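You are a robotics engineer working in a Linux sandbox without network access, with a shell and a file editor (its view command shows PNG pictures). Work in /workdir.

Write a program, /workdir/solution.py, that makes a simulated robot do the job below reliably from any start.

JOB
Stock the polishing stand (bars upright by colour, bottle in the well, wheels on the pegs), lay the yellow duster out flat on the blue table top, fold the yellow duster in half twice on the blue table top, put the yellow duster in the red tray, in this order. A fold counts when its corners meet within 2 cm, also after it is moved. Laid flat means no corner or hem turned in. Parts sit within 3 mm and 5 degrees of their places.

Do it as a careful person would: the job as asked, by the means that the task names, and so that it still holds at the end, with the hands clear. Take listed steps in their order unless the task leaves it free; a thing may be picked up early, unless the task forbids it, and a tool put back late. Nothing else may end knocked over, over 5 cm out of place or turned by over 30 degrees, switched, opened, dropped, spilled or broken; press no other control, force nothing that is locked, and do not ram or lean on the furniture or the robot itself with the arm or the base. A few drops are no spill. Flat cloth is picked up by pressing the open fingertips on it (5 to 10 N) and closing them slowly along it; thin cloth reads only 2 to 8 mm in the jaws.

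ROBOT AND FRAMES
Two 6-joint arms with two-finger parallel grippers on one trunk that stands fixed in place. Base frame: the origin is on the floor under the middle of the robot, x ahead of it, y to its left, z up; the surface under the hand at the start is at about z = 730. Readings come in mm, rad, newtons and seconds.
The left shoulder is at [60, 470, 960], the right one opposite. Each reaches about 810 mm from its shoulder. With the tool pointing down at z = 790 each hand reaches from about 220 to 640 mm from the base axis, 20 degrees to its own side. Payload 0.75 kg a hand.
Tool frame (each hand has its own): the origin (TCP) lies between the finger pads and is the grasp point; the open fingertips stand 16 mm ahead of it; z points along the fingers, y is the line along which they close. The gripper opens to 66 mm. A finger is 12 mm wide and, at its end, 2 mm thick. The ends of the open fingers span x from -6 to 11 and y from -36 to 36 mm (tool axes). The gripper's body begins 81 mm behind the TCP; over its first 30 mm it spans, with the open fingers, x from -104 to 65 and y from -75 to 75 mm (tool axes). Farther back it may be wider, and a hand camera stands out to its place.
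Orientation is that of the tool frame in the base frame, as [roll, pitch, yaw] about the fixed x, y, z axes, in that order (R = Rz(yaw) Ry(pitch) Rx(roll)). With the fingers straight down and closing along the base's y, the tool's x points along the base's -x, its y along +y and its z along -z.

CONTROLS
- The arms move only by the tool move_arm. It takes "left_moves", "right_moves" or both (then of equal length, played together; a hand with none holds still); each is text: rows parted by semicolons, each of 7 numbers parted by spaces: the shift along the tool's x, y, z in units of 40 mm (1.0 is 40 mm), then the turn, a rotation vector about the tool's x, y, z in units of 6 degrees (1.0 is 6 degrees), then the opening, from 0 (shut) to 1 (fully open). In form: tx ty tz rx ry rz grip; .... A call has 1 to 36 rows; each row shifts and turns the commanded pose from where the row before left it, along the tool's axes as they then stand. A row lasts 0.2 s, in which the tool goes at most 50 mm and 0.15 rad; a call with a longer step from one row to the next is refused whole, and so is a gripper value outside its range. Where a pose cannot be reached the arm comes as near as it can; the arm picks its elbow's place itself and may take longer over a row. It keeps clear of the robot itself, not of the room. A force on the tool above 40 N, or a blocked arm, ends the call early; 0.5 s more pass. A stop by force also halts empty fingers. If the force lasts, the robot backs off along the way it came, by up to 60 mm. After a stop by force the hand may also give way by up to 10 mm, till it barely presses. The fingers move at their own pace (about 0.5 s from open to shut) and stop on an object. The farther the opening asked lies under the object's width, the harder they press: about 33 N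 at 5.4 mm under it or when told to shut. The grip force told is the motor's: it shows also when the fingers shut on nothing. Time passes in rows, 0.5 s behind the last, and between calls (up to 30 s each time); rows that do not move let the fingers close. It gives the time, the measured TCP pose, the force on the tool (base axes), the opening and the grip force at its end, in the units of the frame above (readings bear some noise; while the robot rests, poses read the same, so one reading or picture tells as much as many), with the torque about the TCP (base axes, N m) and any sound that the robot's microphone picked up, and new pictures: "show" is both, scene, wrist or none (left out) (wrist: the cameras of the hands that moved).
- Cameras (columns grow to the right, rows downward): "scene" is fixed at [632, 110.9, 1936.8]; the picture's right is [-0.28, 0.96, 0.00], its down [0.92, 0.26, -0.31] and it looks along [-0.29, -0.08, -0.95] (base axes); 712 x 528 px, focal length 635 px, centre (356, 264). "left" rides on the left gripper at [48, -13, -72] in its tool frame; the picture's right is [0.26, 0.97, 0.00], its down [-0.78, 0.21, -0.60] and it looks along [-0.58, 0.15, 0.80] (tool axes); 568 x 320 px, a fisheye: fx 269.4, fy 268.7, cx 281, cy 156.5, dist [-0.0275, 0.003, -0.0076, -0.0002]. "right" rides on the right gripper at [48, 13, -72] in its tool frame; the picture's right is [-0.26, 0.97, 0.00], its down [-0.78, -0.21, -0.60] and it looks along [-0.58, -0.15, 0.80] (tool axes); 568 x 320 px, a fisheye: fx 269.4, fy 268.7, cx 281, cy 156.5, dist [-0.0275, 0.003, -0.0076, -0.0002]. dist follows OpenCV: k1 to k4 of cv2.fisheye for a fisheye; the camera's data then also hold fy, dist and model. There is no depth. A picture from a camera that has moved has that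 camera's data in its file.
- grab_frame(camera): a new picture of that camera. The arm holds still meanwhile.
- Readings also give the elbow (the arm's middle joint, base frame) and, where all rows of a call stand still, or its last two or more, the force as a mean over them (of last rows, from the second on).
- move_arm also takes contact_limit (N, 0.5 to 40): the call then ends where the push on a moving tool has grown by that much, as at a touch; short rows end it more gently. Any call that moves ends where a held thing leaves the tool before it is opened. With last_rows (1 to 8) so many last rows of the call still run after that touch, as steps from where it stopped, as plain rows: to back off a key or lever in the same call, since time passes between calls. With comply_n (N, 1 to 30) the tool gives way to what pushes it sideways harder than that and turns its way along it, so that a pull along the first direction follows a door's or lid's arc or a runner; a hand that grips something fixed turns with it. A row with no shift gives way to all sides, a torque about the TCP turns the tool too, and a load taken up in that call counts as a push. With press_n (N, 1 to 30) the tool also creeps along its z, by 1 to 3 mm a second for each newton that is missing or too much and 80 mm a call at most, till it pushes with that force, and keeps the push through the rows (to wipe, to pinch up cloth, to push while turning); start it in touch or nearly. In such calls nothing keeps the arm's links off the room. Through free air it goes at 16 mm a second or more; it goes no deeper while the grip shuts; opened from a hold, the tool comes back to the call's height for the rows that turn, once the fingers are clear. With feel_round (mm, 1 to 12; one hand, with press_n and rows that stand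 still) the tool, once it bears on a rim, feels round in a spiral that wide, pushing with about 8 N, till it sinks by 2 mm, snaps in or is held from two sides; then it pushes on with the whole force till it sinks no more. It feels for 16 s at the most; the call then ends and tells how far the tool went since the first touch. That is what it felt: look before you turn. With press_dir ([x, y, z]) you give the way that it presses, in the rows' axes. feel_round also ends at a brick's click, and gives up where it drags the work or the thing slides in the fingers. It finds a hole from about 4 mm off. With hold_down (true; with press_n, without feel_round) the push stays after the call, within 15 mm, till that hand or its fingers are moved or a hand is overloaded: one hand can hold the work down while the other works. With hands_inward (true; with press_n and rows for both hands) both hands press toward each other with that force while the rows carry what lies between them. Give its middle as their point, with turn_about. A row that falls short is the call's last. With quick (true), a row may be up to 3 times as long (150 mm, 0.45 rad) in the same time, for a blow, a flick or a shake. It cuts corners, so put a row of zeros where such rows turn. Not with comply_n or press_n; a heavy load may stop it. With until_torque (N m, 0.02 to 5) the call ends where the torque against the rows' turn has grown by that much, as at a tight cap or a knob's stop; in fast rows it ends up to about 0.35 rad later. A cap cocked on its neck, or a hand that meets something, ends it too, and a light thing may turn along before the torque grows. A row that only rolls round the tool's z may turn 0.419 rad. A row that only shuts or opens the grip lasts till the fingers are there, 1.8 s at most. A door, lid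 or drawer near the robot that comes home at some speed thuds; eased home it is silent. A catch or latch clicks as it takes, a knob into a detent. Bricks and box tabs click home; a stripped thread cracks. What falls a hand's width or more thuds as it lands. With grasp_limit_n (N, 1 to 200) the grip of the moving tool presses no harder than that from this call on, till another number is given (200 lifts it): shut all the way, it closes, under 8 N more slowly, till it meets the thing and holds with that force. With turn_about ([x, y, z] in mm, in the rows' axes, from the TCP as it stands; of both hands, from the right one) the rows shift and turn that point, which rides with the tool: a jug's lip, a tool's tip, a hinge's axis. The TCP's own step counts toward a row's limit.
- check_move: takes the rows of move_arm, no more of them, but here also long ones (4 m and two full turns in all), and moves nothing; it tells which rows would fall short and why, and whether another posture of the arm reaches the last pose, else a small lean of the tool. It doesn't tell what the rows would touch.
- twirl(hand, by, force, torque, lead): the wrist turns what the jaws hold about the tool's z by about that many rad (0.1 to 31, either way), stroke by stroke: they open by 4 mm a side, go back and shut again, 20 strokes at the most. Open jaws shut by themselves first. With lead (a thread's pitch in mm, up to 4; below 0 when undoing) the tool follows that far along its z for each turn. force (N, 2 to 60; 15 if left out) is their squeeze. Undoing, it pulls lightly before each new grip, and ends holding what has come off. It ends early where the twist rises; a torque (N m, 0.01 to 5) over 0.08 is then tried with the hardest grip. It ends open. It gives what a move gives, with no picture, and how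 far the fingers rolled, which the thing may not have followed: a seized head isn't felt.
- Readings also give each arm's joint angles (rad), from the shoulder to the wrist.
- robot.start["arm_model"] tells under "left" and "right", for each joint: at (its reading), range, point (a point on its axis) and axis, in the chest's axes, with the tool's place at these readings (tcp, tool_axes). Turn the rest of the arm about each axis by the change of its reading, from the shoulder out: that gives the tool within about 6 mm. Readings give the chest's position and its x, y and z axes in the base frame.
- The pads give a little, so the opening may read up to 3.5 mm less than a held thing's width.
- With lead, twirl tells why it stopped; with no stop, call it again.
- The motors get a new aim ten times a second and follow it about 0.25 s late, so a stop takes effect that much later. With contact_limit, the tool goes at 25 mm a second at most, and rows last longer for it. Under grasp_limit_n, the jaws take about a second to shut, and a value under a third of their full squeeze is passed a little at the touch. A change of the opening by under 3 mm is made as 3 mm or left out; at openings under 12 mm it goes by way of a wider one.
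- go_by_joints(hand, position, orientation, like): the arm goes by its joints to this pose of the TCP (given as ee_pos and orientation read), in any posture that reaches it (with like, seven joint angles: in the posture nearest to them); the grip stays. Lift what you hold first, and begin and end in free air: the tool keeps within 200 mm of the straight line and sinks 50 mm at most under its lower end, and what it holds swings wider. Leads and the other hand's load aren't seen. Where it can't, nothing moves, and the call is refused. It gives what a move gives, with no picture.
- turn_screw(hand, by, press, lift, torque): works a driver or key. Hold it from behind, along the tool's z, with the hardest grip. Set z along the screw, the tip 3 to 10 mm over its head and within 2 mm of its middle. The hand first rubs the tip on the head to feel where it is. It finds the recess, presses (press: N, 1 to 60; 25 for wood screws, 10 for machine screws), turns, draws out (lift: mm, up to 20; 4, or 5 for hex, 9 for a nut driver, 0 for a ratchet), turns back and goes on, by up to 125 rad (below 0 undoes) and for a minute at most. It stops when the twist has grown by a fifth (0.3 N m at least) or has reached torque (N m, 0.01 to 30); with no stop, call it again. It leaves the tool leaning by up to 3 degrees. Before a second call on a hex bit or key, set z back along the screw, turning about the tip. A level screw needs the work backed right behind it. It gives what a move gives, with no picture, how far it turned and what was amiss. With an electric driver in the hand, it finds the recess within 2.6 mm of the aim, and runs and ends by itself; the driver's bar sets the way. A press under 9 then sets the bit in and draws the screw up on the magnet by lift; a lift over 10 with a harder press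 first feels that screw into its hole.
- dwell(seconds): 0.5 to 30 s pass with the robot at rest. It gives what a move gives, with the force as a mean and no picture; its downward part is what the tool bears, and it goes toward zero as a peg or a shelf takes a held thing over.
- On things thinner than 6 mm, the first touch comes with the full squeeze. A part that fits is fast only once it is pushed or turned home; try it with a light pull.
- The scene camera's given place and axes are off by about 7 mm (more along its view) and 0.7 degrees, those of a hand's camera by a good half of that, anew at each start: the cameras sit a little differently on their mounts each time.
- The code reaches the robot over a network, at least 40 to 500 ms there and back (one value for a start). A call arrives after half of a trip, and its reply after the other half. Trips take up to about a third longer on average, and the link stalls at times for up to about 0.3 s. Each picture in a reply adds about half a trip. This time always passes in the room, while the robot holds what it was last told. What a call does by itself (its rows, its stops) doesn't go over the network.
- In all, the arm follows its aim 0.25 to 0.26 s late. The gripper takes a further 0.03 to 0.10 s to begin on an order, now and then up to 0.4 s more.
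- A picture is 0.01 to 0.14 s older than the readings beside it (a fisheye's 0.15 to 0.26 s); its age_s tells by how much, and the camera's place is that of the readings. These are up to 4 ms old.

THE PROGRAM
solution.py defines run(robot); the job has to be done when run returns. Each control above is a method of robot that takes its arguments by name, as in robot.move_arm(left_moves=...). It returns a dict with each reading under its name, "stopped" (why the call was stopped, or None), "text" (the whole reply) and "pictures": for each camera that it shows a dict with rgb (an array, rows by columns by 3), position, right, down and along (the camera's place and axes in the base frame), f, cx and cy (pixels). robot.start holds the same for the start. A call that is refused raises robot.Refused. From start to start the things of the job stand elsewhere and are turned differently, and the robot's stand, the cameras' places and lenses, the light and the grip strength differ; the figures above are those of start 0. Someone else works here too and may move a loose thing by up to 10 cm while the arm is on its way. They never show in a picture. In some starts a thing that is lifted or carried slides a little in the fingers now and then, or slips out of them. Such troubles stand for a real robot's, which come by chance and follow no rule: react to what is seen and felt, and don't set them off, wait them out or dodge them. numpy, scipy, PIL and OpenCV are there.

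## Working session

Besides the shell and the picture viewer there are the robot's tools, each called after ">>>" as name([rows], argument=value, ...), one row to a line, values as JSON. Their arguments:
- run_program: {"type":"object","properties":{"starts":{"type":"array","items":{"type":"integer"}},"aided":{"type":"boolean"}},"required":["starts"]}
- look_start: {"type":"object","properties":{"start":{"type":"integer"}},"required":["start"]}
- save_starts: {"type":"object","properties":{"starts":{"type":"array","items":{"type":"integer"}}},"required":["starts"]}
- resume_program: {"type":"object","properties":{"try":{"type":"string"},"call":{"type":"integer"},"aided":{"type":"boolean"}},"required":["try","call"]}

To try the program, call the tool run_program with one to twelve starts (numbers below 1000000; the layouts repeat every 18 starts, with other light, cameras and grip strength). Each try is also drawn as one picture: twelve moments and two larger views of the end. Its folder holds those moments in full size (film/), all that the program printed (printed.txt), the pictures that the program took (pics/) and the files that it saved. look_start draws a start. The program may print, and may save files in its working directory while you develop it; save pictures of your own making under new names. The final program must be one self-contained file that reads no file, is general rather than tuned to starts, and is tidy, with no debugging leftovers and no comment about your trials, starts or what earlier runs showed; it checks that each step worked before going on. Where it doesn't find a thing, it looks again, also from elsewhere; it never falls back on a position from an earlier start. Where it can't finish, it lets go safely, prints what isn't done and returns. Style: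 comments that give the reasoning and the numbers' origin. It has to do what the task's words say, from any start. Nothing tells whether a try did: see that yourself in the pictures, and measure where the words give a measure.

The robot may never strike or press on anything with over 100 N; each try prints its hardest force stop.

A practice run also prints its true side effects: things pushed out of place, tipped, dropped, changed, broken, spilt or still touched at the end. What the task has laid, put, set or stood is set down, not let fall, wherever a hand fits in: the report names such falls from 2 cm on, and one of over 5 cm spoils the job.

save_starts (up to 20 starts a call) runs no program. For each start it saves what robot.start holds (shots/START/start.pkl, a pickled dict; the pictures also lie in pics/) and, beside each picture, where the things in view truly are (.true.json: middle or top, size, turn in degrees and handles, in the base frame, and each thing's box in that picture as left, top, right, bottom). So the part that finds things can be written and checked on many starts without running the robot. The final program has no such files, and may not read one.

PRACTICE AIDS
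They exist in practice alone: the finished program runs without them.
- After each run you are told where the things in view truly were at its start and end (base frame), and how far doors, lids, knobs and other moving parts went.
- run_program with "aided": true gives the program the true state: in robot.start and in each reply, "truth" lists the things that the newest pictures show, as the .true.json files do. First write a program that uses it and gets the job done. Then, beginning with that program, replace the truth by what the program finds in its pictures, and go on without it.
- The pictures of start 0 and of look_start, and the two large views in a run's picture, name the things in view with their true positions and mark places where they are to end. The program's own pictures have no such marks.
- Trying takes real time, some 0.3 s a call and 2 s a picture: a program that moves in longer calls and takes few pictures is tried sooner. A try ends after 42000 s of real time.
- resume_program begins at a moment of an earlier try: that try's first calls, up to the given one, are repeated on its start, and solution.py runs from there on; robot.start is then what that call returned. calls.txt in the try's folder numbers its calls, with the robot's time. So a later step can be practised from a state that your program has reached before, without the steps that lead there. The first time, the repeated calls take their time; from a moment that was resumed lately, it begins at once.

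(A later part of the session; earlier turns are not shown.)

>>> run_program(starts=[0,1,2,3,4,7,8,10,12,14,16,17], aided=true)

```text
start 0: the program ran to its end; ended at 1293 s after 473 calls; force stops 0; side effects: none; picture: runs/039_start0/film.png
truly, at the start (base frame, mm): compound bar middle [380.0, -221.0, 766.0], turned -118.0 degrees; compound bar middle [386.0, -277.0, 766.0], turned 44.0 degrees; compound bar middle [316.0, 28.0, 766.0], turned 109.0 degrees; felt wheel middle [332.0, -69.0, 739.0], turned 58.0 degrees; felt wheel middle [305.0, -216.0, 739.0], turned 76.0 degrees; felt wheel middle [303.0, -331.0, 739.0], turned 110.0 degrees; polish bottle middle [433.0, -381.0, 770.0], turned -48.0 degrees; yellow duster middle [505.0, 97.0, 750.0], its own corners [[527.0, 59.0, 731.0], [508.0, -37.0, 733.0], [458.0, 104.0, 799.0], [561.0, 197.0, 731.0]], 30% lying open; blue table top top [493.0, 80.0, 730.0], turned 90.0 degrees; red tray top [450.0, 375.0, 734.0], turned 90.0 degrees; red tray middle [450.0, 375.0, 742.0], turned -90.0 degrees
truly, at the end (base frame, mm): compound bar middle [562.0, -129.0, 772.0], turned -90.0 degrees; compound bar middle [562.0, -202.0, 774.0], turned -91.0 degrees; compound bar middle [562.0, -261.0, 774.0], turned 90.0 degrees; felt wheel middle [500.0, -230.0, 747.0], turned 23.0 degrees; felt wheel middle [500.0, -314.0, 747.0], turned 52.0 degrees; felt wheel middle [500.0, -146.0, 747.0], turned 101.0 degrees; polish bottle middle [560.0, -330.0, 778.0], turned 2.0 degrees; yellow duster middle [337.0, 57.0, 734.0], its own corners [[372.0, -40.0, 739.0], [299.0, 224.0, 733.0], [489.0, 157.0, 731.0], [395.0, -119.0, 739.0]], 67% lying open; blue table top top [493.0, 80.0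, 730.0], turned 90.0 degrees; red tray top [450.0, 375.0, 734.0], turned 90.0 degrees; brown spares box left lid wing middle [332.0, -685.0, 731.0], turned to 0.0 degrees (shut 90.0, open 0.0); white tray middle [192.0, 682.0, 740.0], turned 0.0 degrees; brown spares box lid flap middle [428.0, -587.0, 731.0], turned to 0.0 degrees (shut 90.0, open 0.0); brown spares box lid middle [428.0, -688.0, 731.0], turned to 0.0 degrees (shut 90.0, open 0.0); brown spares box left back ear middle [322.0, -795.0, 731.0], turned to 0.0 degrees (shut 90.0, open 0.0); clothes brush middle [202.0, 870.0, 778.0], turned 14.0 degrees
truly, parts that move: brown spares box left lid wing turns from 90 (shut) to 0 (open) degrees: 0 at the start, 0 to 0 on the way, 0 at the end; brown spares box lid flap turns from 90 (shut) to 0 (open) degrees: 0 at the start, 0 to 0 on the way, 0 at the end; brown spares box lid turns from 90 (shut) to 0 (open) degrees: 0 at the start, 0 to 0 on the way, 0 at the end; brown spares box left back ear turns from 90 (shut) to 0 (open) degrees: 0 at the start, 0 to 0 on the way, 0 at the end; brown spares box back wall turns from 90 (shut) to 0 (open) degrees: -0 at the start, -0 to -0 on the way, -0 at the end; brown spares box right lid wing turns from 90 (shut) to 0 (open) degrees: 0 at the start, 0 to 0 on the way, 0 at the end; brown spares box right back ear turns from 90 (shut) to 0 (open) degrees: 0 at the start, 0 to 0 on the way, 0 at the end

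start 1: the program ran to its end; ended at 1009 s after 395 calls; force stops 0; side effects: none; picture: runs/039_start1/film.png
truly, at the start (base frame, mm): compound bar middle [346.0, -251.0, 766.0], turned -25.0 degrees; compound bar middle [393.0, -380.0, 766.0], turned -12.0 degrees; compound bar middle [450.0, -95.0, 766.0], turned 85.0 degrees; felt wheel middle [331.0, -138.0, 739.0], turned 109.0 degrees; felt wheel middle [270.0, -233.0, 739.0], turned -90.0 degrees; felt wheel middle [272.0, -318.0, 739.0], turned 6.0 degrees; polish bottle middle [460.0, -449.0, 770.0], turned 62.0 degrees; yellow duster middle [494.0, 43.0, 746.0], its own corners [[521.0, 18.0, 731.0], [486.0, -81.0, 769.0], [434.0, 42.0, 763.0], [547.0, 149.0, 731.0]], 29% lying open; blue table top top [442.0, 30.0, 730.0], turned 90.0 degrees; red tray top [400.0, 325.0, 734.0], turned 90.0 degrees; red tray middle [400.0, 325.0, 742.0], turned -90.0 degrees
truly, at the end (base frame, mm): compound bar middle [513.0, -192.0, 774.0], turned -91.0 degrees; compound bar middle [512.0, -252.0, 774.0], turned 90.0 degrees; compound bar middle [513.0, -311.0, 774.0], turned 90.0 degrees; felt wheel middle [450.0, -364.0, 747.0], turned 74.0 degrees; felt wheel middle [451.0, -280.0, 747.0], turned -83.0 degrees; felt wheel middle [450.0, -196.0, 747.0], turned 21.0 degrees; polish bottle middle [511.0, -379.0, 778.0], turned 103.0 degrees; yellow duster middle [301.0, 34.0, 735.0], its own corners [[388.0, -118.0, 731.0], [318.0, -94.0, 749.0], [304.0, 182.0, 739.0], [402.0, 144.0, 750.0]], 59% lying open; blue table top top [442.0, 30.0, 730.0], turned 90.0 degrees; red tray top [400.0, 325.0, 734.0], turned 90.0 degrees; brown spares box left lid wing middle [282.0, -735.0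, 731.0], turned to 0.0 degrees (shut 90.0, open 0.0); brown spares box lid flap middle [378.0, -636.0, 731.0], turned to 0.0 degrees (shut 90.0, open 0.0); white tray middle [142.0, 632.0, 740.0], turned 0.0 degrees; brown spares box lid middle [378.0, -738.0, 731.0], turned to 0.0 degrees (shut 90.0, open 0.0); clothes brush middle [152.0, 820.0, 778.0], turned 14.0 degrees; brown spares box left back ear middle [272.0, -845.0, 731.0], turned to 0.0 degrees (shut 90.0, open 0.0)
truly, parts that move: brown spares box left lid wing turns from 90 (shut) to 0 (open) degrees: 0 at the start, 0 to 0 on the way, 0 at the end; brown spares box lid flap turns from 90 (shut) to 0 (open) degrees: 0 at the start, 0 to 0 on the way, 0 at the end; brown spares box lid turns from 90 (shut) to 0 (open) degrees: 0 at the start, 0 to 0 on the way, 0 at the end; brown spares box right lid wing turns from 90 (shut) to 0 (open) degrees: 0 at the start, 0 to 0 on the way, 0 at the end; brown spares box back wall turns from 90 (shut) to 0 (open) degrees: -0 at the start, -0 to -0 on the way, -0 at the end; brown spares box right back ear turns from 90 (shut) to 0 (open) degrees: 0 at the start, 0 to 0 on the way, 0 at the end; brown spares box left back ear turns from 90 (shut) to 0 (open) degrees: 0 at the start, 0 to 0 on the way, 0 at the end

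start 2: the program ran to its end; ended at 663 s after 292 calls; force stops 0; side effects: duster is still touched; picture: runs/039_start2/film.png
truly, at the start (base frame, mm): compound bar middle [365.0, -97.0, 766.0], turned -58.0 degrees; compound bar middle [350.0, -277.0, 766.0], turned -146.0 degrees; compound bar middle [358.0, 100.0, 766.0], turned -93.0 degrees; felt wheel middle [356.0, 11.0, 739.0], turned 157.0 degrees; felt wheel middle [262.0, -129.0, 739.0], turned -120.0 degrees; felt wheel middle [262.0, -318.0, 739.0], turned -33.0 degrees; polish bottle middle [355.0, -344.0, 770.0], turned -60.0 degrees; yellow duster middle [482.0, 165.0, 745.0], its own corners [[507.0, 137.0, 731.0], [481.0, 27.0, 754.0], [413.0, 162.0, 759.0], [507.0, 285.0, 731.0]], 32% lying open; blue table top top [442.0, 130.0, 730.0], turned 90.0 degrees; red tray top [400.0, 425.0, 734.0], turned 90.0 degrees; red tray middle [400.0, 425.0, 742.0], turned -90.0 degrees
truly, at the end (base frame, mm): compound bar middle [511.0, -93.0, 774.0], turned -90.0 degrees; compound bar middle [512.0, -152.0, 774.0], turned -91.0 degrees; compound bar middle [512.0, -212.0, 774.0], turned -88.0 degrees; felt wheel middle [450.0, -180.0, 747.0], turned 105.0 degrees; felt wheel middle [449.0, -96.0, 747.0], turned 37.0 degrees; felt wheel middle [450.0, -264.0, 747.0], turned -48.0 degrees; polish bottle middle [511.0, -280.0, 778.0], turned -29.0 degrees; yellow duster middle [397.0, 125.0, 732.0], its own corners [[262.0, -18.0, 732.0], [267.0, 273.0, 731.0], [549.0, 264.0, 731.0], [505.0, -24.0, 746.0]], 91% lying open; red tray top [400.0, 425.0, 734.0], turned 90.0 degrees; red tray middle [400.0, 425.0, 742.0], turned -90.0 degrees
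truly, parts that move: brown spares box left lid wing turns from 90 (shut) to 0 (open) degrees: 0 at the start, 0 to 0 on the way, 0 at the end; brown spares box lid turns from 90 (shut) to 0 (open) degrees: 0 at the start, 0 to 0 on the way, 0 at the end; brown spares box left back ear turns from 90 (shut) to 0 (open) degrees: 0 at the start, 0 to 0 on the way, 0 at the end; brown spares box lid flap turns from 90 (shut) to 0 (open) degrees: 0 at the start, 0 to 0 on the way, 0 at the end; brown spares box back wall turns from 90 (shut) to 0 (open) degrees: -0 at the start, -0 to -0 on the way, -0 at the end; brown spares box right lid wing turns from 90 (shut) to 0 (open) degrees: 0 at the start, 0 to 0 on the way, 0 at the end; brown spares box front wall turns from 90 (shut) to 0 (open) degrees: -0 at the start, -0 to -0 on the way, -0 at the end; brown spares box left side turns from 90 (shut) to 0 (open) degrees: 0 at the start, 0 to 0 on the way, 0 at the end

start 3: the program ran to its end; ended at 1043 s after 404 calls; force stops 0; side effects: none; picture: runs/039_start3/film.png
truly, at the start (base frame, mm): compound bar middle [408.0, 40.0, 766.0], turned 84.0 degrees; compound bar middle [397.0, -142.0, 766.0], turned -137.0 degrees; compound bar middle [400.0, 148.0, 766.0], turned -72.0 degrees; felt wheel middle [334.0, 77.0, 739.0], turned -100.0 degrees; felt wheel middle [392.0, -36.0, 739.0], turned 82.0 degrees; felt wheel middle [315.0, -138.0, 739.0], turned 66.0 degrees; polish bottle middle [335.0, -211.0, 770.0], turned -3.0 degrees; yellow duster middle [527.0, 267.0, 745.0], its own corners [[549.0, 229.0, 731.0], [515.0, 124.0, 733.0], [478.0, 260.0, 764.0], [602.0, 371.0, 731.0]], 30% lying open; blue table top top [492.0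, 230.0, 730.0], turned 90.0 degrees; red tray top [450.0, 525.0, 734.0], turned 90.0 degrees; red tray middle [450.0, 525.0, 742.0], turned -90.0 degrees
truly, at the end (base frame, mm): compound bar middle [562.0, 8.0, 774.0], turned 89.0 degrees; compound bar middle [562.0, -52.0, 774.0], turned 92.0 degrees; compound bar middle [563.0, -112.0, 774.0], turned -90.0 degrees; felt wheel middle [501.0, -164.0, 747.0], turned -134.0 degrees; felt wheel middle [499.0, -80.0, 747.0], turned 37.0 degrees; felt wheel middle [500.0, 4.0, 747.0], turned 106.0 degrees; polish bottle middle [561.0, -180.0, 778.0], turned -10.0 degrees; yellow duster middle [399.0, 201.0, 738.0], its own corners [[548.0, 99.0, 743.0], [475.0, 240.0, 731.0], [328.0, 338.0, 731.0], [262.0, 99.0, 735.0]], 59% lying open; blue table top top [492.0, 230.0, 730.0], turned 90.0 degrees; red tray top [450.0, 525.0, 734.0], turned 90.0 degrees; brown spares box left back ear middle [322.0, -645.0, 731.0], turned to 0.0 degrees (shut 90.0, open 0.0); brown spares box left lid wing middle [332.0, -535.0, 731.0], turned to 0.0 degrees (shut 90.0, open 0.0); brown spares box left side middle [322.0, -757.0, 731.0], turned to 0.0 degrees (shut 90.0, open 0.0); brown spares box back wall middle [428.0, -645.0, 731.0], turned to -0.0 degrees (shut 90.0, open 0.0); brown spares box lid middle [428.0, -538.0, 731.0], turned to 0.0 degrees (shut 90.0, open 0.0); brown spares box middle [428.0, -757.0, 731.0], turned 0.0 degrees
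truly, parts that move: brown spares box left back ear turns from 90 (shut) to 0 (open) degrees: 0 at the start, 0 to 0 on the way, 0 at the end; brown spares box left lid wing turns from 90 (shut) to 0 (open) degrees: 0 at the start, 0 to 0 on the way, 0 at the end; brown spares box left side turns from 90 (shut) to 0 (open) degrees: 0 at the start, 0 to 0 on the way, 0 at the end; brown spares box back wall turns from 90 (shut) to 0 (open) degrees: -0 at the start, -0 to -0 on the way, -0 at the end; brown spares box lid turns from 90 (shut) to 0 (open) degrees: 0 at the start, 0 to 0 on the way, 0 at the end; brown spares box lid flap turns from 90 (shut) to 0 (open) degrees: 0 at the start, 0 to 0 on the way, 0 at the end; brown spares box right lid wing turns from 90 (shut) to 0 (open) degrees: 0 at the start, 0 to 0 on the way, 0 at the end; brown spares box right back ear turns from 90 (shut) to 0 (open) degrees: 0 at the start, 0 to 0 on the way, 0 at the end

start 4: the program ran to its end; ended at 989 s after 415 calls; force stops 0; side effects: none; picture: runs/039_start4/film.png
truly, at the start (base frame, mm): compound bar middle [313.0, -194.0, 766.0], turned -53.0 degrees; compound bar middle [411.0, -243.0, 766.0], turned 65.0 degrees; compound bar middle [345.0, 22.0, 766.0], turned -35.0 degrees; felt wheel middle [321.0, -43.0, 739.0], turned -92.0 degrees; felt wheel middle [394.0, -142.0, 739.0], turned 127.0 degrees; felt wheel middle [308.0, -267.0, 739.0], turned -152.0 degrees; polish bottle middle [435.0, -299.0, 770.0], turned -135.0 degrees; yellow duster middle [404.0, 155.0, 745.0], its own corners [[432.0, 129.0, 731.0], [417.0, 13.0, 736.0], [339.0, 176.0, 763.0], [452.0, 263.0, 731.0]], 30% lying open; blue table top top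 [493.0, 130.0, 730.0], turned 90.0 degrees; red tray top [450.0, 425.0, 734.0], turned 90.0 degrees; red tray middle [450.0, 425.0, 742.0], turned -90.0 degrees
truly, at the end (base frame, mm): compound bar middle [562.0, -92.0, 774.0], turned 90.0 degrees; compound bar middle [563.0, -151.0, 774.0], turned -90.0 degrees; compound bar middle [562.0, -213.0, 774.0], turned -90.0 degrees; felt wheel middle [500.0, -180.0, 747.0], turned -128.0 degrees; felt wheel middle [501.0, -264.0, 747.0], turned 92.0 degrees; felt wheel middle [500.0, -96.0, 747.0], turned -171.0 degrees; polish bottle middle [561.0, -279.0, 778.0], turned -101.0 degrees; yellow duster middle [400.0, 138.0, 733.0], its own corners [[495.0, -3.0, 732.0], [265.0, -9.0, 742.0], [271.0, 276.0, 731.0], [503.0, 293.0, 731.0]], 87% lying open; blue table top top [493.0, 130.0, 730.0], turned 90.0 degrees; red tray top [450.0, 425.0, 734.0], turned 90.0 degrees; brown spares box left lid wing middle [332.0, -635.0, 731.0], turned to 0.0 degrees (shut 90.0, open 0.0); white tray middle [192.0, 732.0, 740.0], turned 0.0 degrees; brown spares box left back ear middle [322.0, -745.0, 731.0], turned to 0.0 degrees (shut 90.0, open 0.0); brown spares box lid middle [428.0, -638.0, 731.0], turned to 0.0 degrees (shut 90.0, open 0.0); brown spares box lid flap middle [428.0, -537.0, 731.0], turned to 0.0 degrees (shut 90.0, open 0.0); brown spares box back wall middle [428.0, -745.0, 731.0], turned to -0.0 degrees (shut 90.0, open 0.0)
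truly, parts that move: brown spares box left lid wing turns from 90 (shut) to 0 (open) degrees: 0 at the start, 0 to 0 on the way, 0 at the end; brown spares box left back ear turns from 90 (shut) to 0 (open) degrees: 0 at the start, 0 to 0 on the way, 0 at the end; brown spares box lid turns from 90 (shut) to 0 (open) degrees: 0 at the start, 0 to 0 on the way, 0 at the end; brown spares box back wall turns from 90 (shut) to 0 (open) degrees: -0 at the start, -0 to -0 on the way, -0 at the end; brown spares box lid flap turns from 90 (shut) to 0 (open) degrees: 0 at the start, 0 to 0 on the way, 0 at the end; brown spares box right lid wing turns from 90 (shut) to 0 (open) degrees: 0 at the start, 0 to 0 on the way, 0 at the end; brown spares box left side turns from 90 (shut) to 0 (open) degrees: 0 at the start, 0 to 0 on the way, 0 at the end

start 7: the program ran to its end; ended at 926 s after 368 calls; force stops 0; side effects: none; picture: runs/039_start7/film.png
truly, at the start (base frame, mm): compound bar middle [200.0, -67.0, 766.0], turned -53.0 degrees; compound bar middle [324.0, -287.0, 766.0], turned -116.0 degrees; compound bar middle [327.0, -80.0, 766.0], turned -99.0 degrees; felt wheel middle [246.0, 30.0, 739.0], turned -53.0 degrees; felt wheel middle [318.0, -196.0, 739.0], turned 88.0 degrees; felt wheel middle [236.0, -333.0, 739.0], turned 119.0 degrees; polish bottle middle [335.0, -372.0, 770.0], turned 44.0 degrees; yellow duster middle [428.0, 96.0, 746.0], its own corners [[445.0, 62.0, 731.0], [417.0, -46.0, 733.0], [407.0, 166.0, 766.0], [493.0, 189.0, 731.0]], 31% lying open; blue table top top [393.0, 80.0, 730.0], turned 90.0 degrees; red tray top [350.0, 375.0, 734.0], turned 90.0 degrees; brown spares box lid flap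 middle [328.0, -587.0, 731.0], turned to 0.0 degrees (shut 90.0, open 0.0); brown spares box right lid wing middle [424.0, -685.0, 731.0], turned to 0.0 degrees (shut 90.0, open 0.0); red tray middle [350.0, 375.0, 742.0], turned -90.0 degrees; brown spares box lid middle [328.0, -688.0, 731.0], turned to 0.0 degrees (shut 90.0, open 0.0); brown spares box left lid wing middle [232.0, -685.0, 731.0], turned to 0.0 degrees (shut 90.0, open 0.0); brown spares box right back ear middle [434.0, -795.0, 731.0], turned to 0.0 degrees (shut 90.0, open 0.0)
truly, at the end (base frame, mm): compound bar middle [463.0, -142.0, 774.0], turned -90.0 degrees; compound bar middle [463.0, -201.0, 774.0], turned -90.0 degrees; compound bar middle [462.0, -262.0, 774.0], turned -90.0 degrees; felt wheel middle [400.0, -145.0, 747.0], turned 149.0 degrees; felt wheel middle [400.0, -314.0, 747.0], turned 65.0 degrees; felt wheel middle [400.0, -230.0, 747.0], turned -96.0 degrees; polish bottle middle [460.0, -331.0, 778.0], turned 72.0 degrees; yellow duster middle [486.0, 116.0, 744.0], its own corners [[406.0, -32.0, 736.0], [436.0, 207.0, 731.0], [509.0, 233.0, 731.0], [461.0, -4.0, 763.0]], 29% lying open; blue table top top [393.0, 80.0, 730.0], turned 90.0 degrees; red tray top [350.0, 375.0, 734.0], turned 90.0 degrees; brown spares box left lid wing middle [232.0, -685.0, 731.0], turned to 0.0 degrees (shut 90.0, open 0.0); brown spares box lid middle [328.0, -688.0, 731.0], turned to 0.0 degrees (shut 90.0, open 0.0); brown spares box lid flap middle [328.0, -587.0, 731.0], turned to 0.0 degrees (shut 90.0, open 0.0); brown spares box right lid wing middle [424.0, -685.0, 731.0], turned to 0.0 degrees (shut 90.0, open 0.0); brown spares box left back ear middle [222.0, -795.0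, 731.0], turned to 0.0 degrees (shut 90.0, open 0.0); brown spares box back wall middle [328.0, -795.0, 731.0], turned to -0.0 degrees (shut 90.0, open 0.0)
truly, parts that move: brown spares box lid flap turns from 90 (shut) to 0 (open) degrees: 0 at the start, 0 to 0 on the way, 0 at the end; brown spares box right lid wing turns from 90 (shut) to 0 (open) degrees: 0 at the start, 0 to 0 on the way, 0 at the end; brown spares box lid turns from 90 (shut) to 0 (open) degrees: 0 at the start, 0 to 0 on the way, 0 at the end; brown spares box left lid wing turns from 90 (shut) to 0 (open) degrees: 0 at the start, 0 to 0 on the way, 0 at the end; brown spares box right back ear turns from 90 (shut) to 0 (open) degrees: 0 at the start, 0 to 0 on the way, 0 at the end; brown spares box left back ear turns from 90 (shut) to 0 (open) degrees: 0 at the start, 0 to 0 on the way, 0 at the end; brown spares box back wall turns from 90 (shut) to 0 (open) degrees: -0 at the start, -0 to -0 on the way, -0 at the end

start 8: the program ran to its end; ended at 711 s after 339 calls; force stops 0; side effects: none; picture: runs/039_start8/film.png
truly, at the start (base frame, mm): compound bar middle [299.0, -40.0, 766.0], turned -81.0 degrees; compound bar middle [442.0, -165.0, 766.0], turned 36.0 degrees; compound bar middle [427.0, -28.0, 766.0], turned -56.0 degrees; felt wheel middle [317.0, 35.0, 739.0], turned 20.0 degrees; felt wheel middle [316.0, -105.0, 739.0], turned 102.0 degrees; felt wheel middle [308.0, -229.0, 739.0], turned 75.0 degrees; polish bottle middle [445.0, -232.0, 770.0], turned 38.0 degrees; yellow duster middle [459.0, 188.0, 746.0], its own corners [[466.0, 164.0, 731.0], [401.0, 98.0, 770.0], [427.0, 219.0, 760.0], [536.0, 281.0, 731.0]],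 31% lying open; blue table top top [492.0, 180.0, 730.0], turned 90.0 degrees; red tray top [450.0, 475.0, 734.0], turned 90.0 degrees; red tray middle [450.0, 475.0, 742.0], turned -90.0 degrees
truly, at the end (base frame, mm): compound bar middle [562.0, -42.0, 774.0], turned 89.0 degrees; compound bar middle [562.0, -101.0, 774.0], turned 90.0 degrees; compound bar middle [563.0, -162.0, 774.0], turned -90.0 degrees; felt wheel middle [500.0, -130.0, 747.0], turned -27.0 degrees; felt wheel middle [500.0, -214.0, 747.0], turned 60.0 degrees; felt wheel middle [500.0, -45.0, 747.0], turned 41.0 degrees; polish bottle middle [561.0, -230.0, 778.0], turned 66.0 degrees; yellow duster middle [389.0, 167.0, 738.0], its own corners [[306.0, 312.0, 734.0], [440.0, 304.0, 744.0], [503.0, 83.0, 734.0], [273.0, 68.0, 731.0]], 56% lying open; blue table top top [492.0, 180.0, 730.0], turned 90.0 degrees; red tray top [450.0, 475.0, 734.0], turned 90.0 degrees; brown spares box left back ear middle [322.0, -695.0, 731.0], turned to 0.0 degrees (shut 90.0, open 0.0); brown spares box left lid wing middle [332.0, -585.0, 731.0], turned to 0.0 degrees (shut 90.0, open 0.0); white tray middle [192.0, 782.0, 740.0], turned 0.0 degrees; brown spares box lid middle [428.0, -588.0, 731.0], turned to 0.0 degrees (shut 90.0, open 0.0); brown spares box back wall middle [428.0, -695.0, 731.0], turned to -0.0 degrees (shut 90.0, open 0.0); brown spares box left side middle [322.0, -807.0, 731.0], turned to 0.0 degrees (shut 90.0, open 0.0)
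truly, parts that move: brown spares box left back ear turns from 90 (shut) to 0 (open) degrees: 0 at the start, 0 to 0 on the way, 0 at the end; brown spares box left lid wing turns from 90 (shut) to 0 (open) degrees: 0 at the start, 0 to 0 on the way, 0 at the end; brown spares box lid turns from 90 (shut) to 0 (open) degrees: 0 at the start, 0 to 0 on the way, 0 at the end; brown spares box back wall turns from 90 (shut) to 0 (open) degrees: -0 at the start, -0 to -0 on the way, -0 at the end; brown spares box left side turns from 90 (shut) to 0 (open) degrees: 0 at the start, 0 to 0 on the way, 0 at the end; brown spares box lid flap turns from 90 (shut) to 0 (open) degrees: 0 at the start, 0 to 0 on the way, 0 at the end; brown spares box right lid wing turns from 90 (shut) to 0 (open) degrees: 0 at the start, 0 to 0 on the way, 0 at the end; brown spares box left front ear turns from 90 (shut) to 0 (open) degrees: -0 at the start, -0 to -0 on the way, -0 at the end

start 10: the program ran to its end; ended at 891 s after 358 calls; force stops 0; side effects: none; picture: runs/039_start10/film.png
truly, at the start (base frame, mm): compound bar middle [349.0, -169.0, 766.0], turned 67.0 degrees; compound bar middle [390.0, -274.0, 766.0], turned -53.0 degrees; compound bar middle [391.0, -39.0, 766.0], turned -106.0 degrees; felt wheel middle [259.0, -108.0, 739.0], turned 2.0 degrees; felt wheel middle [256.0, -188.0, 739.0], turned 94.0 degrees; felt wheel middle [317.0, -275.0, 739.0], turned 72.0 degrees; polish bottle middle [299.0, -360.0, 770.0], turned -42.0 degrees; yellow duster middle [465.0, 96.0, 748.0], its own corners [[476.0, 79.0, 731.0], [472.0, -24.0, 731.0], [410.0, 77.0, 790.0], [485.0, 240.0, 731.0]], 27% lying open; blue table top top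 [442.0, 80.0, 730.0], turned 90.0 degrees; red tray top [400.0, 375.0, 734.0], turned 90.0 degrees
truly, at the end (base frame, mm): compound bar middle [512.0, -142.0, 774.0], turned 90.0 degrees; compound bar middle [512.0, -202.0, 774.0], turned 90.0 degrees; compound bar middle [513.0, -261.0, 774.0], turned -89.0 degrees; felt wheel middle [451.0, -314.0, 747.0], turned 22.0 degrees; felt wheel middle [450.0, -230.0, 747.0], turned 105.0 degrees; felt wheel middle [450.0, -146.0, 747.0], turned 52.0 degrees; polish bottle middle [511.0, -330.0, 778.0], turned -16.0 degrees; yellow duster middle [379.0, 28.0, 738.0], its own corners [[452.0, 111.0, 731.0], [511.0, 50.0, 734.0], [318.0, 171.0, 741.0], [263.0, -5.0, 741.0]], 45% lying open; blue table top top [442.0, 80.0, 730.0], turned 90.0 degrees; red tray top [400.0, 375.0, 734.0], turned 90.0 degrees; brown spares box left lid wing middle [282.0, -685.0, 731.0], turned to 0.0 degrees (shut 90.0, open 0.0); brown spares box lid flap middle [378.0, -586.0, 731.0], turned to 0.0 degrees (shut 90.0, open 0.0); brown spares box lid middle [378.0, -688.0, 731.0], turned to 0.0 degrees (shut 90.0, open 0.0); white tray middle [142.0, 682.0, 740.0], turned 0.0 degrees; brown spares box left back ear middle [272.0, -795.0, 731.0], turned to 0.0 degrees (shut 90.0, open 0.0); brown spares box back wall middle [378.0, -795.0, 731.0], turned to -0.0 degrees (shut 90.0, open 0.0)
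truly, parts that move: brown spares box left lid wing turns from 90 (shut) to 0 (open) degrees: 0 at the start, 0 to 0 on the way, 0 at the end; brown spares box lid flap turns from 90 (shut) to 0 (open) degrees: 0 at the start, 0 to 0 on the way, 0 at the end; brown spares box lid turns from 90 (shut) to 0 (open) degrees: 0 at the start, 0 to 0 on the way, 0 at the end; brown spares box left back ear turns from 90 (shut) to 0 (open) degrees: 0 at the start, 0 to 0 on the way, 0 at the end; brown spares box back wall turns from 90 (shut) to 0 (open) degrees: -0 at the start, -0 to -0 on the way, -0 at the end; brown spares box right lid wing turns from 90 (shut) to 0 (open) degrees: 0 at the start, 0 to 0 on the way, 0 at the end

start 12: the program ran to its end; ended at 620 s after 279 calls; force stops 0; side effects: none; picture: runs/039_start12/film.png
truly, at the start (base frame, mm): compound bar middle [317.0, -146.0, 766.0], turned -97.0 degrees; compound bar middle [318.0, -277.0, 766.0], turned -119.0 degrees; compound bar middle [337.0, -82.0, 766.0], turned 106.0 degrees; felt wheel middle [254.0, -140.0, 739.0], turned -4.0 degrees; felt wheel middle [236.0, -265.0, 739.0], turned 100.0 degrees; felt wheel middle [296.0, -342.0, 739.0], turned 86.0 degrees; polish bottle middle [274.0, -411.0, 770.0], turned 124.0 degrees; yellow duster middle [437.0, 41.0, 744.0], its own corners [[463.0, 10.0, 731.0], [443.0, -96.0, 733.0], [366.0, 31.0, 746.0], [494.0, 161.0, 731.0]], 28% lying open; blue table top top [393.0, 30.0, 730.0], turned 90.0 degrees; red tray top [350.0, 325.0, 734.0], turned 90.0 degrees; red tray middle [350.0, 325.0, 742.0], turned -90.0 degrees
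truly, at the end (base frame, mm): compound bar middle [462.0, -192.0, 774.0], turned -90.0 degrees; compound bar middle [462.0, -253.0, 774.0], turned -90.0 degrees; compound bar middle [463.0, -312.0, 774.0], turned 90.0 degrees; felt wheel middle [400.0, -364.0, 747.0], turned -67.0 degrees; felt wheel middle [400.0, -279.0, 747.0], turned -107.0 degrees; felt wheel middle [400.0, -196.0, 747.0], turned 78.0 degrees; polish bottle middle [460.0, -380.0, 778.0], turned 155.0 degrees; yellow duster middle [362.0, 25.0, 742.0], its own corners [[439.0, 32.0, 731.0], [430.0, 63.0, 733.0], [429.0, 162.0, 731.0], [389.0, -111.0, 743.0]], 38% lying open; blue table top top [393.0, 30.0, 730.0], turned 90.0 degrees; red tray top [350.0, 325.0, 734.0], turned 90.0 degrees; brown spares box lid flap middle [328.0, -637.0, 731.0], turned to 0.0 degrees (shut 90.0, open 0.0); brown spares box lid middle [328.0, -738.0, 731.0], turned to 0.0 degrees (shut 90.0, open 0.0); brown spares box left lid wing middle [232.0, -735.0, 731.0], turned to 0.0 degrees (shut 90.0, open 0.0); brown spares box right lid wing middle [424.0, -735.0, 731.0], turned to 0.0 degrees (shut 90.0, open 0.0); brown spares box back wall middle [328.0, -845.0, 731.0], turned to -0.0 degrees (shut 90.0, open 0.0); brown spares box left back ear middle [222.0, -845.0, 731.0], turned to 0.0 degrees (shut 90.0, open 0.0)
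truly, parts that move: brown spares box lid flap turns from 90 (shut) to 0 (open) degrees: 0 at the start, 0 to 0 on the way, 0 at the end; brown spares box left lid wing turns from 90 (shut) to 0 (open) degrees: 0 at the start, 0 to 0 on the way, 0 at the end; brown spares box lid turns from 90 (shut) to 0 (open) degrees: 0 at the start, 0 to 0 on the way, 0 at the end; brown spares box right lid wing turns from 90 (shut) to 0 (open) degrees: 0 at the start, 0 to 0 on the way, 0 at the end; brown spares box back wall turns from 90 (shut) to 0 (open) degrees: -0 at the start, -0 to -0 on the way, -0 at the end; brown spares box left back ear turns from 90 (shut) to 0 (open) degrees: 0 at the start, 0 to 0 on the way, 0 at the end; brown spares box right back ear turns from 90 (shut) to 0 (open) degrees: 0 at the start, 0 to 0 on the way, 0 at the end; brown spares box right side turns from 90 (shut) to 0 (open) degrees: 0 at the start, 0 to 0 on the way, 0 at the end

start 14: the program did not end by itself; ended at 403 s after 217 calls; force stops 0; side effects: none; picture: runs/039_start14/film.png
truly, at the start (base frame, mm): compound bar middle [445.0, 32.0, 766.0], turned 137.0 degrees; compound bar middle [444.0, -128.0, 766.0], turned -6.0 degrees; compound bar middle [417.0, -54.0, 766.0], turned -107.0 degrees; felt wheel middle [330.0, 157.0, 739.0], turned -156.0 degrees; felt wheel middle [351.0, -107.0, 739.0], turned -137.0 degrees; felt wheel middle [327.0, -242.0, 739.0], turned 165.0 degrees; polish bottle middle [398.0, -195.0, 770.0], turned 3.0 degrees; yellow duster middle [512.0, 187.0, 750.0], its own corners [[528.0, 154.0, 734.0], [502.0, 55.0, 733.0], [471.0, 214.0, 771.0], [568.0, 287.0, 731.0]], 30% lying open; blue table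 top top [493.0, 180.0, 730.0], turned 90.0 degrees; red tray top [450.0, 475.0, 734.0], turned 90.0 degrees; red tray middle [450.0, 475.0, 742.0], turned -90.0 degrees
truly, at the end (base frame, mm): compound bar middle [562.0, -42.0, 774.0], turned 91.0 degrees; compound bar middle [563.0, -102.0, 774.0], turned 90.0 degrees; compound bar middle [562.0, -162.0, 774.0], turned -90.0 degrees; felt wheel middle [501.0, -130.0, 747.0], turned 150.0 degrees; felt wheel middle [500.0, -46.0, 747.0], turned -153.0 degrees; felt wheel middle [500.0, -214.0, 747.0], turned 137.0 degrees; polish bottle middle [560.0, -230.0, 778.0], turned 18.0 degrees; yellow duster middle [457.0, 181.0, 741.0], its own corners [[468.0, 124.0, 731.0], [607.0, 294.0, 731.0], [415.0, 143.0, 732.0], [333.0, 68.0, 731.0]], 44% lying open; blue table top top [493.0, 180.0, 730.0], turned 90.0 degrees; red tray top [450.0, 475.0, 734.0], turned 90.0 degrees; brown spares box left back ear middle [322.0, -695.0, 731.0], turned to 0.0 degrees (shut 90.0, open 0.0); brown spares box left lid wing middle [332.0, -585.0, 731.0], turned to 0.0 degrees (shut 90.0, open 0.0); brown spares box lid middle [428.0, -588.0, 731.0], turned to 0.0 degrees (shut 90.0, open 0.0); brown spares box back wall middle [428.0, -695.0, 731.0], turned to -0.0 degrees (shut 90.0, open 0.0); brown spares box left side middle [321.0, -807.0, 731.0], turned to 0.0 degrees (shut 90.0, open 0.0); white tray middle [192.0, 782.0, 740.0], turned 0.0 degrees
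truly, parts that move: brown spares box left back ear turns from 90 (shut) to 0 (open) degrees: 0 at the start, 0 to 0 on the way, 0 at the end; brown spares box left lid wing turns from 90 (shut) to 0 (open) degrees: 0 at the start, 0 to 0 on the way, 0 at the end; brown spares box lid turns from 90 (shut) to 0 (open) degrees: 0 at the start, 0 to 0 on the way, 0 at the end; brown spares box back wall turns from 90 (shut) to 0 (open) degrees: -0 at the start, -0 to -0 on the way, -0 at the end; brown spares box left side turns from 90 (shut) to 0 (open) degrees: 0 at the start, 0 to 0 on the way, 0 at the end; brown spares box lid flap turns from 90 (shut) to 0 (open) degrees: 0 at the start, 0 to 0 on the way, 0 at the end; brown spares box right lid wing turns from 90 (shut) to 0 (open) degrees: 0 at the start, 0 to 0 on the way, 0 at the end

start 16: the program ran to its end; ended at 783 s after 352 calls; force stops 0; side effects: none; picture: runs/039_start16/film.png
truly, at the start (base frame, mm): compound bar middle [360.0, -129.0, 766.0], turned 3.0 degrees; compound bar middle [372.0, -204.0, 766.0], turned -154.0 degrees; compound bar middle [310.0, -19.0, 766.0], turned -135.0 degrees; felt wheel middle [278.0, -126.0, 739.0], turned 48.0 degrees; felt wheel middle [266.0, -218.0, 739.0], turned 81.0 degrees; felt wheel middle [254.0, -313.0, 739.0], turned 100.0 degrees; polish bottle middle [352.0, -348.0, 770.0], turned 39.0 degrees; yellow duster middle [416.0, 105.0, 744.0], its own corners [[435.0, 77.0, 731.0], [417.0, -27.0, 731.0], [353.0, 119.0, 752.0], [447.0, 214.0, 732.0]], 32% lying open; blue table top top [442.0, 80.0, 730.0], turned 90.0 degrees; red tray top [400.0, 375.0, 734.0], turned 90.0 degrees; red tray middle [400.0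, 375.0, 742.0], turned -90.0 degrees
truly, at the end (base frame, mm): compound bar middle [512.0, -142.0, 774.0], turned -92.0 degrees; compound bar middle [513.0, -202.0, 774.0], turned -90.0 degrees; compound bar middle [513.0, -263.0, 774.0], turned -90.0 degrees; felt wheel middle [450.0, -147.0, 747.0], turned -19.0 degrees; felt wheel middle [450.0, -314.0, 747.0], turned 90.0 degrees; felt wheel middle [450.0, -230.0, 747.0], turned 97.0 degrees; polish bottle middle [511.0, -330.0, 778.0], turned 58.0 degrees; yellow duster middle [401.0, 83.0, 733.0], its own corners [[266.0, 232.0, 731.0], [259.0, -54.0, 731.0], [480.0, -69.0, 732.0], [489.0, 224.0, 733.0]], 85% lying open; blue table top top [442.0, 80.0, 730.0], turned 90.0 degrees; red tray top [400.0, 375.0, 734.0], turned 90.0 degrees; brown spares box left lid wing middle [282.0, -685.0, 731.0], turned to 0.0 degrees (shut 90.0, open 0.0); brown spares box lid middle [378.0, -688.0, 731.0], turned to 0.0 degrees (shut 90.0, open 0.0); brown spares box lid flap middle [378.0, -587.0, 731.0], turned to 0.0 degrees (shut 90.0, open 0.0); white tray middle [142.0, 682.0, 740.0], turned 0.0 degrees; brown spares box left back ear middle [272.0, -795.0, 731.0], turned to 0.0 degrees (shut 90.0, open 0.0); brown spares box back wall middle [378.0, -795.0, 731.0], turned to -0.0 degrees (shut 90.0, open 0.0)
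truly, parts that move: brown spares box left lid wing turns from 90 (shut) to 0 (open) degrees: 0 at the start, 0 to 0 on the way, 0 at the end; brown spares box lid turns from 90 (shut) to 0 (open) degrees: 0 at the start, 0 to 0 on the way, 0 at the end; brown spares box lid flap turns from 90 (shut) to 0 (open) degrees: 0 at the start, 0 to 0 on the way, 0 at the end; brown spares box left back ear turns from 90 (shut) to 0 (open) degrees: 0 at the start, 0 to 0 on the way, 0 at the end; brown spares box back wall turns from 90 (shut) to 0 (open) degrees: -0 at the start, -0 to -0 on the way, -0 at the end; brown spares box right lid wing turns from 90 (shut) to 0 (open) degrees: 0 at the start, 0 to 0 on the way, 0 at the end; brown spares box right back ear turns from 90 (shut) to 0 (open) degrees: 0 at the start, 0 to 0 on the way, 0 at the end

start 17: the program ran to its end; ended at 1080 s after 409 calls; force stops 0; side effects: none; picture: runs/039_start17/film.png
truly, at the start (base frame, mm): compound bar middle [407.0, -51.0, 766.0], turned -80.0 degrees; compound bar middle [421.0, -119.0, 766.0], turned -76.0 degrees; compound bar middle [377.0, 6.0, 766.0], turned -104.0 degrees; felt wheel middle [392.0, 130.0, 739.0], turned 67.0 degrees; felt wheel middle [311.0, -42.0, 739.0], turned -116.0 degrees; felt wheel middle [343.0, -187.0, 739.0], turned 129.0 degrees; polish bottle middle [435.0, -209.0, 770.0], turned -18.0 degrees; yellow duster middle [508.0, 230.0, 747.0], its own corners [[535.0, 212.0, 731.0], [530.0, 92.0, 731.0], [436.0, 221.0, 767.0], [556.0, 346.0, 731.0]], 30% lying open; blue table top top [493.0, 230.0, 730.0], turned 90.0 degrees; red tray top [450.0, 525.0, 734.0], turned 90.0 degrees; red tray middle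 [450.0, 525.0, 742.0], turned -90.0 degrees
truly, at the end (base frame, mm): compound bar middle [561.0, 9.0, 774.0], turned 91.0 degrees; compound bar middle [562.0, -51.0, 774.0], turned -89.0 degrees; compound bar middle [562.0, -112.0, 774.0], turned -89.0 degrees; felt wheel middle [499.0, -164.0, 747.0], turned 16.0 degrees; felt wheel middle [500.0, 4.0, 747.0], turned -79.0 degrees; felt wheel middle [500.0, -80.0, 747.0], turned 101.0 degrees; polish bottle middle [560.0, -180.0, 778.0], turned -13.0 degrees; yellow duster middle [437.0, 414.0, 744.0], its own corners [[518.0, 579.0, 741.0], [423.0, 408.0, 758.0], [424.0, 240.0, 740.0], [467.0, 301.0, 733.0]], 46% lying open; blue table top top [493.0, 230.0, 730.0], turned 90.0 degrees; red tray top [450.0, 525.0, 734.0], turned 90.0 degrees; brown spares box left back ear middle [322.0, -645.0, 731.0], turned to 0.0 degrees (shut 90.0, open 0.0); brown spares box left lid wing middle [332.0, -535.0, 731.0], turned to 0.0 degrees (shut 90.0, open 0.0); brown spares box left side middle [321.0, -757.0, 731.0], turned to 0.0 degrees (shut 90.0, open 0.0); brown spares box back wall middle [428.0, -645.0, 731.0], turned to -0.0 degrees (shut 90.0, open 0.0); brown spares box lid middle [428.0, -538.0, 731.0], turned to 0.0 degrees (shut 90.0, open 0.0); white tray middle [192.0, 832.0, 740.0], turned 0.0 degrees
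truly, parts that move: brown spares box left back ear turns from 90 (shut) to 0 (open) degrees: 0 at the start, 0 to 0 on the way, 0 at the end; brown spares box left lid wing turns from 90 (shut) to 0 (open) degrees: 0 at the start, 0 to 0 on the way, 0 at the end; brown spares box left side turns from 90 (shut) to 0 (open) degrees: 0 at the start, 0 to 0 on the way, 0 at the end; brown spares box back wall turns from 90 (shut) to 0 (open) degrees: -0 at the start, -0 to -0 on the way, -0 at the end; brown spares box lid turns from 90 (shut) to 0 (open) degrees: 0 at the start, 0 to 0 on the way, 0 at the end; brown spares box lid flap turns from 90 (shut) to 0 (open) degrees: 0 at the start, 0 to 0 on the way, 0 at the end; brown spares box right lid wing turns from 90 (shut) to 0 (open) degrees: 0 at the start, 0 to 0 on the way, 0 at the end; brown spares box front wall turns from 90 (shut) to 0 (open) degrees: -0 at the start, -0 to -0 on the way, -0 at the end
```

```bash
cd /workdir
for d in 0 1 2 3 4 7 8 10 12 14 16 17; do echo "$d $(grep -h "DOING\|LOST" runs/039_start$d/out.txt | tail -1 | cut -c1-70) | $(grep -v '^$' runs/039_start$d/out.txt | tail -1 | cut -c1-100)"; done; tail -5 runs/039_start14/printed.txt; python3 dev/sv.py 13 3 "039_start0:tag=SPREAD" "039_start1:tag=SPREAD" "039_start2:tag=SPREAD" "039_start3:tag=SPREAD" "039_start4:tag=SPREAD" "039_start7:tag=SPREAD" "039_start8:tag=SPREAD" "039_start10:tag=SPREAD" "039_start12:tag=SPREAD" "039_start16:tag=SPREAD" "039_start17:tag=SPREAD"
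```

```text
0 [455 1230s 2550w] DOING TWLLT!RLLLLLLL | <run_path>.Failed: the duster is not laid out flat
1 [377 945s 2026w] DOING TWRW!WTTRW!TWLL | <run_path>.Failed: the duster is not laid out flat
2 [263 569s 862w] DOING TTRRW | <run_path>.Lost
3 [386 982s 1849w] DOING TWLRRWLLLRT!RW | <run_path>.Failed: the duster is not laid out flat
4 [397 926s 1752w] DOING TTWRWWIILIILL | <run_path>.Failed: the duster is not laid out flat
7 [357 889s 1796w] DOING TW!WRL!T!RWTRW!T!T | <run_path>.Failed: the duster is not laid out flat
8 [332 692s 1316w] DOING T!TT!T!T!T!T!T!RRWWR | <run_path>.Failed: the duster is not laid out flat
10 [351 866s 1862w] DOING TWRWW!T!L!RLLT!LR | <run_path>.Failed: the duster is not laid out flat
12 [234 495s 952w] DOING TWWI | <run_path>.Lost
14 [205 356s 423w] DOING T | [212 388s 522w] hung! CLOTH [[298, -1, 157], [283, 6, 371], [244, -33, 158], [269, -8, 34]] sides [2
16 [345 765s 1598w] DOING TT!TRWRWIILRLR | <run_path>.Failed: the duster is not laid out flat
17 [333 869s 1637w] DOING TTRWRLIILL | [409 1080s 2055w] GAPS {(3, 2): 75} (array([449.2, 420.4]), array([ 0.9, -0.4]), array([139.2, 325.8
```

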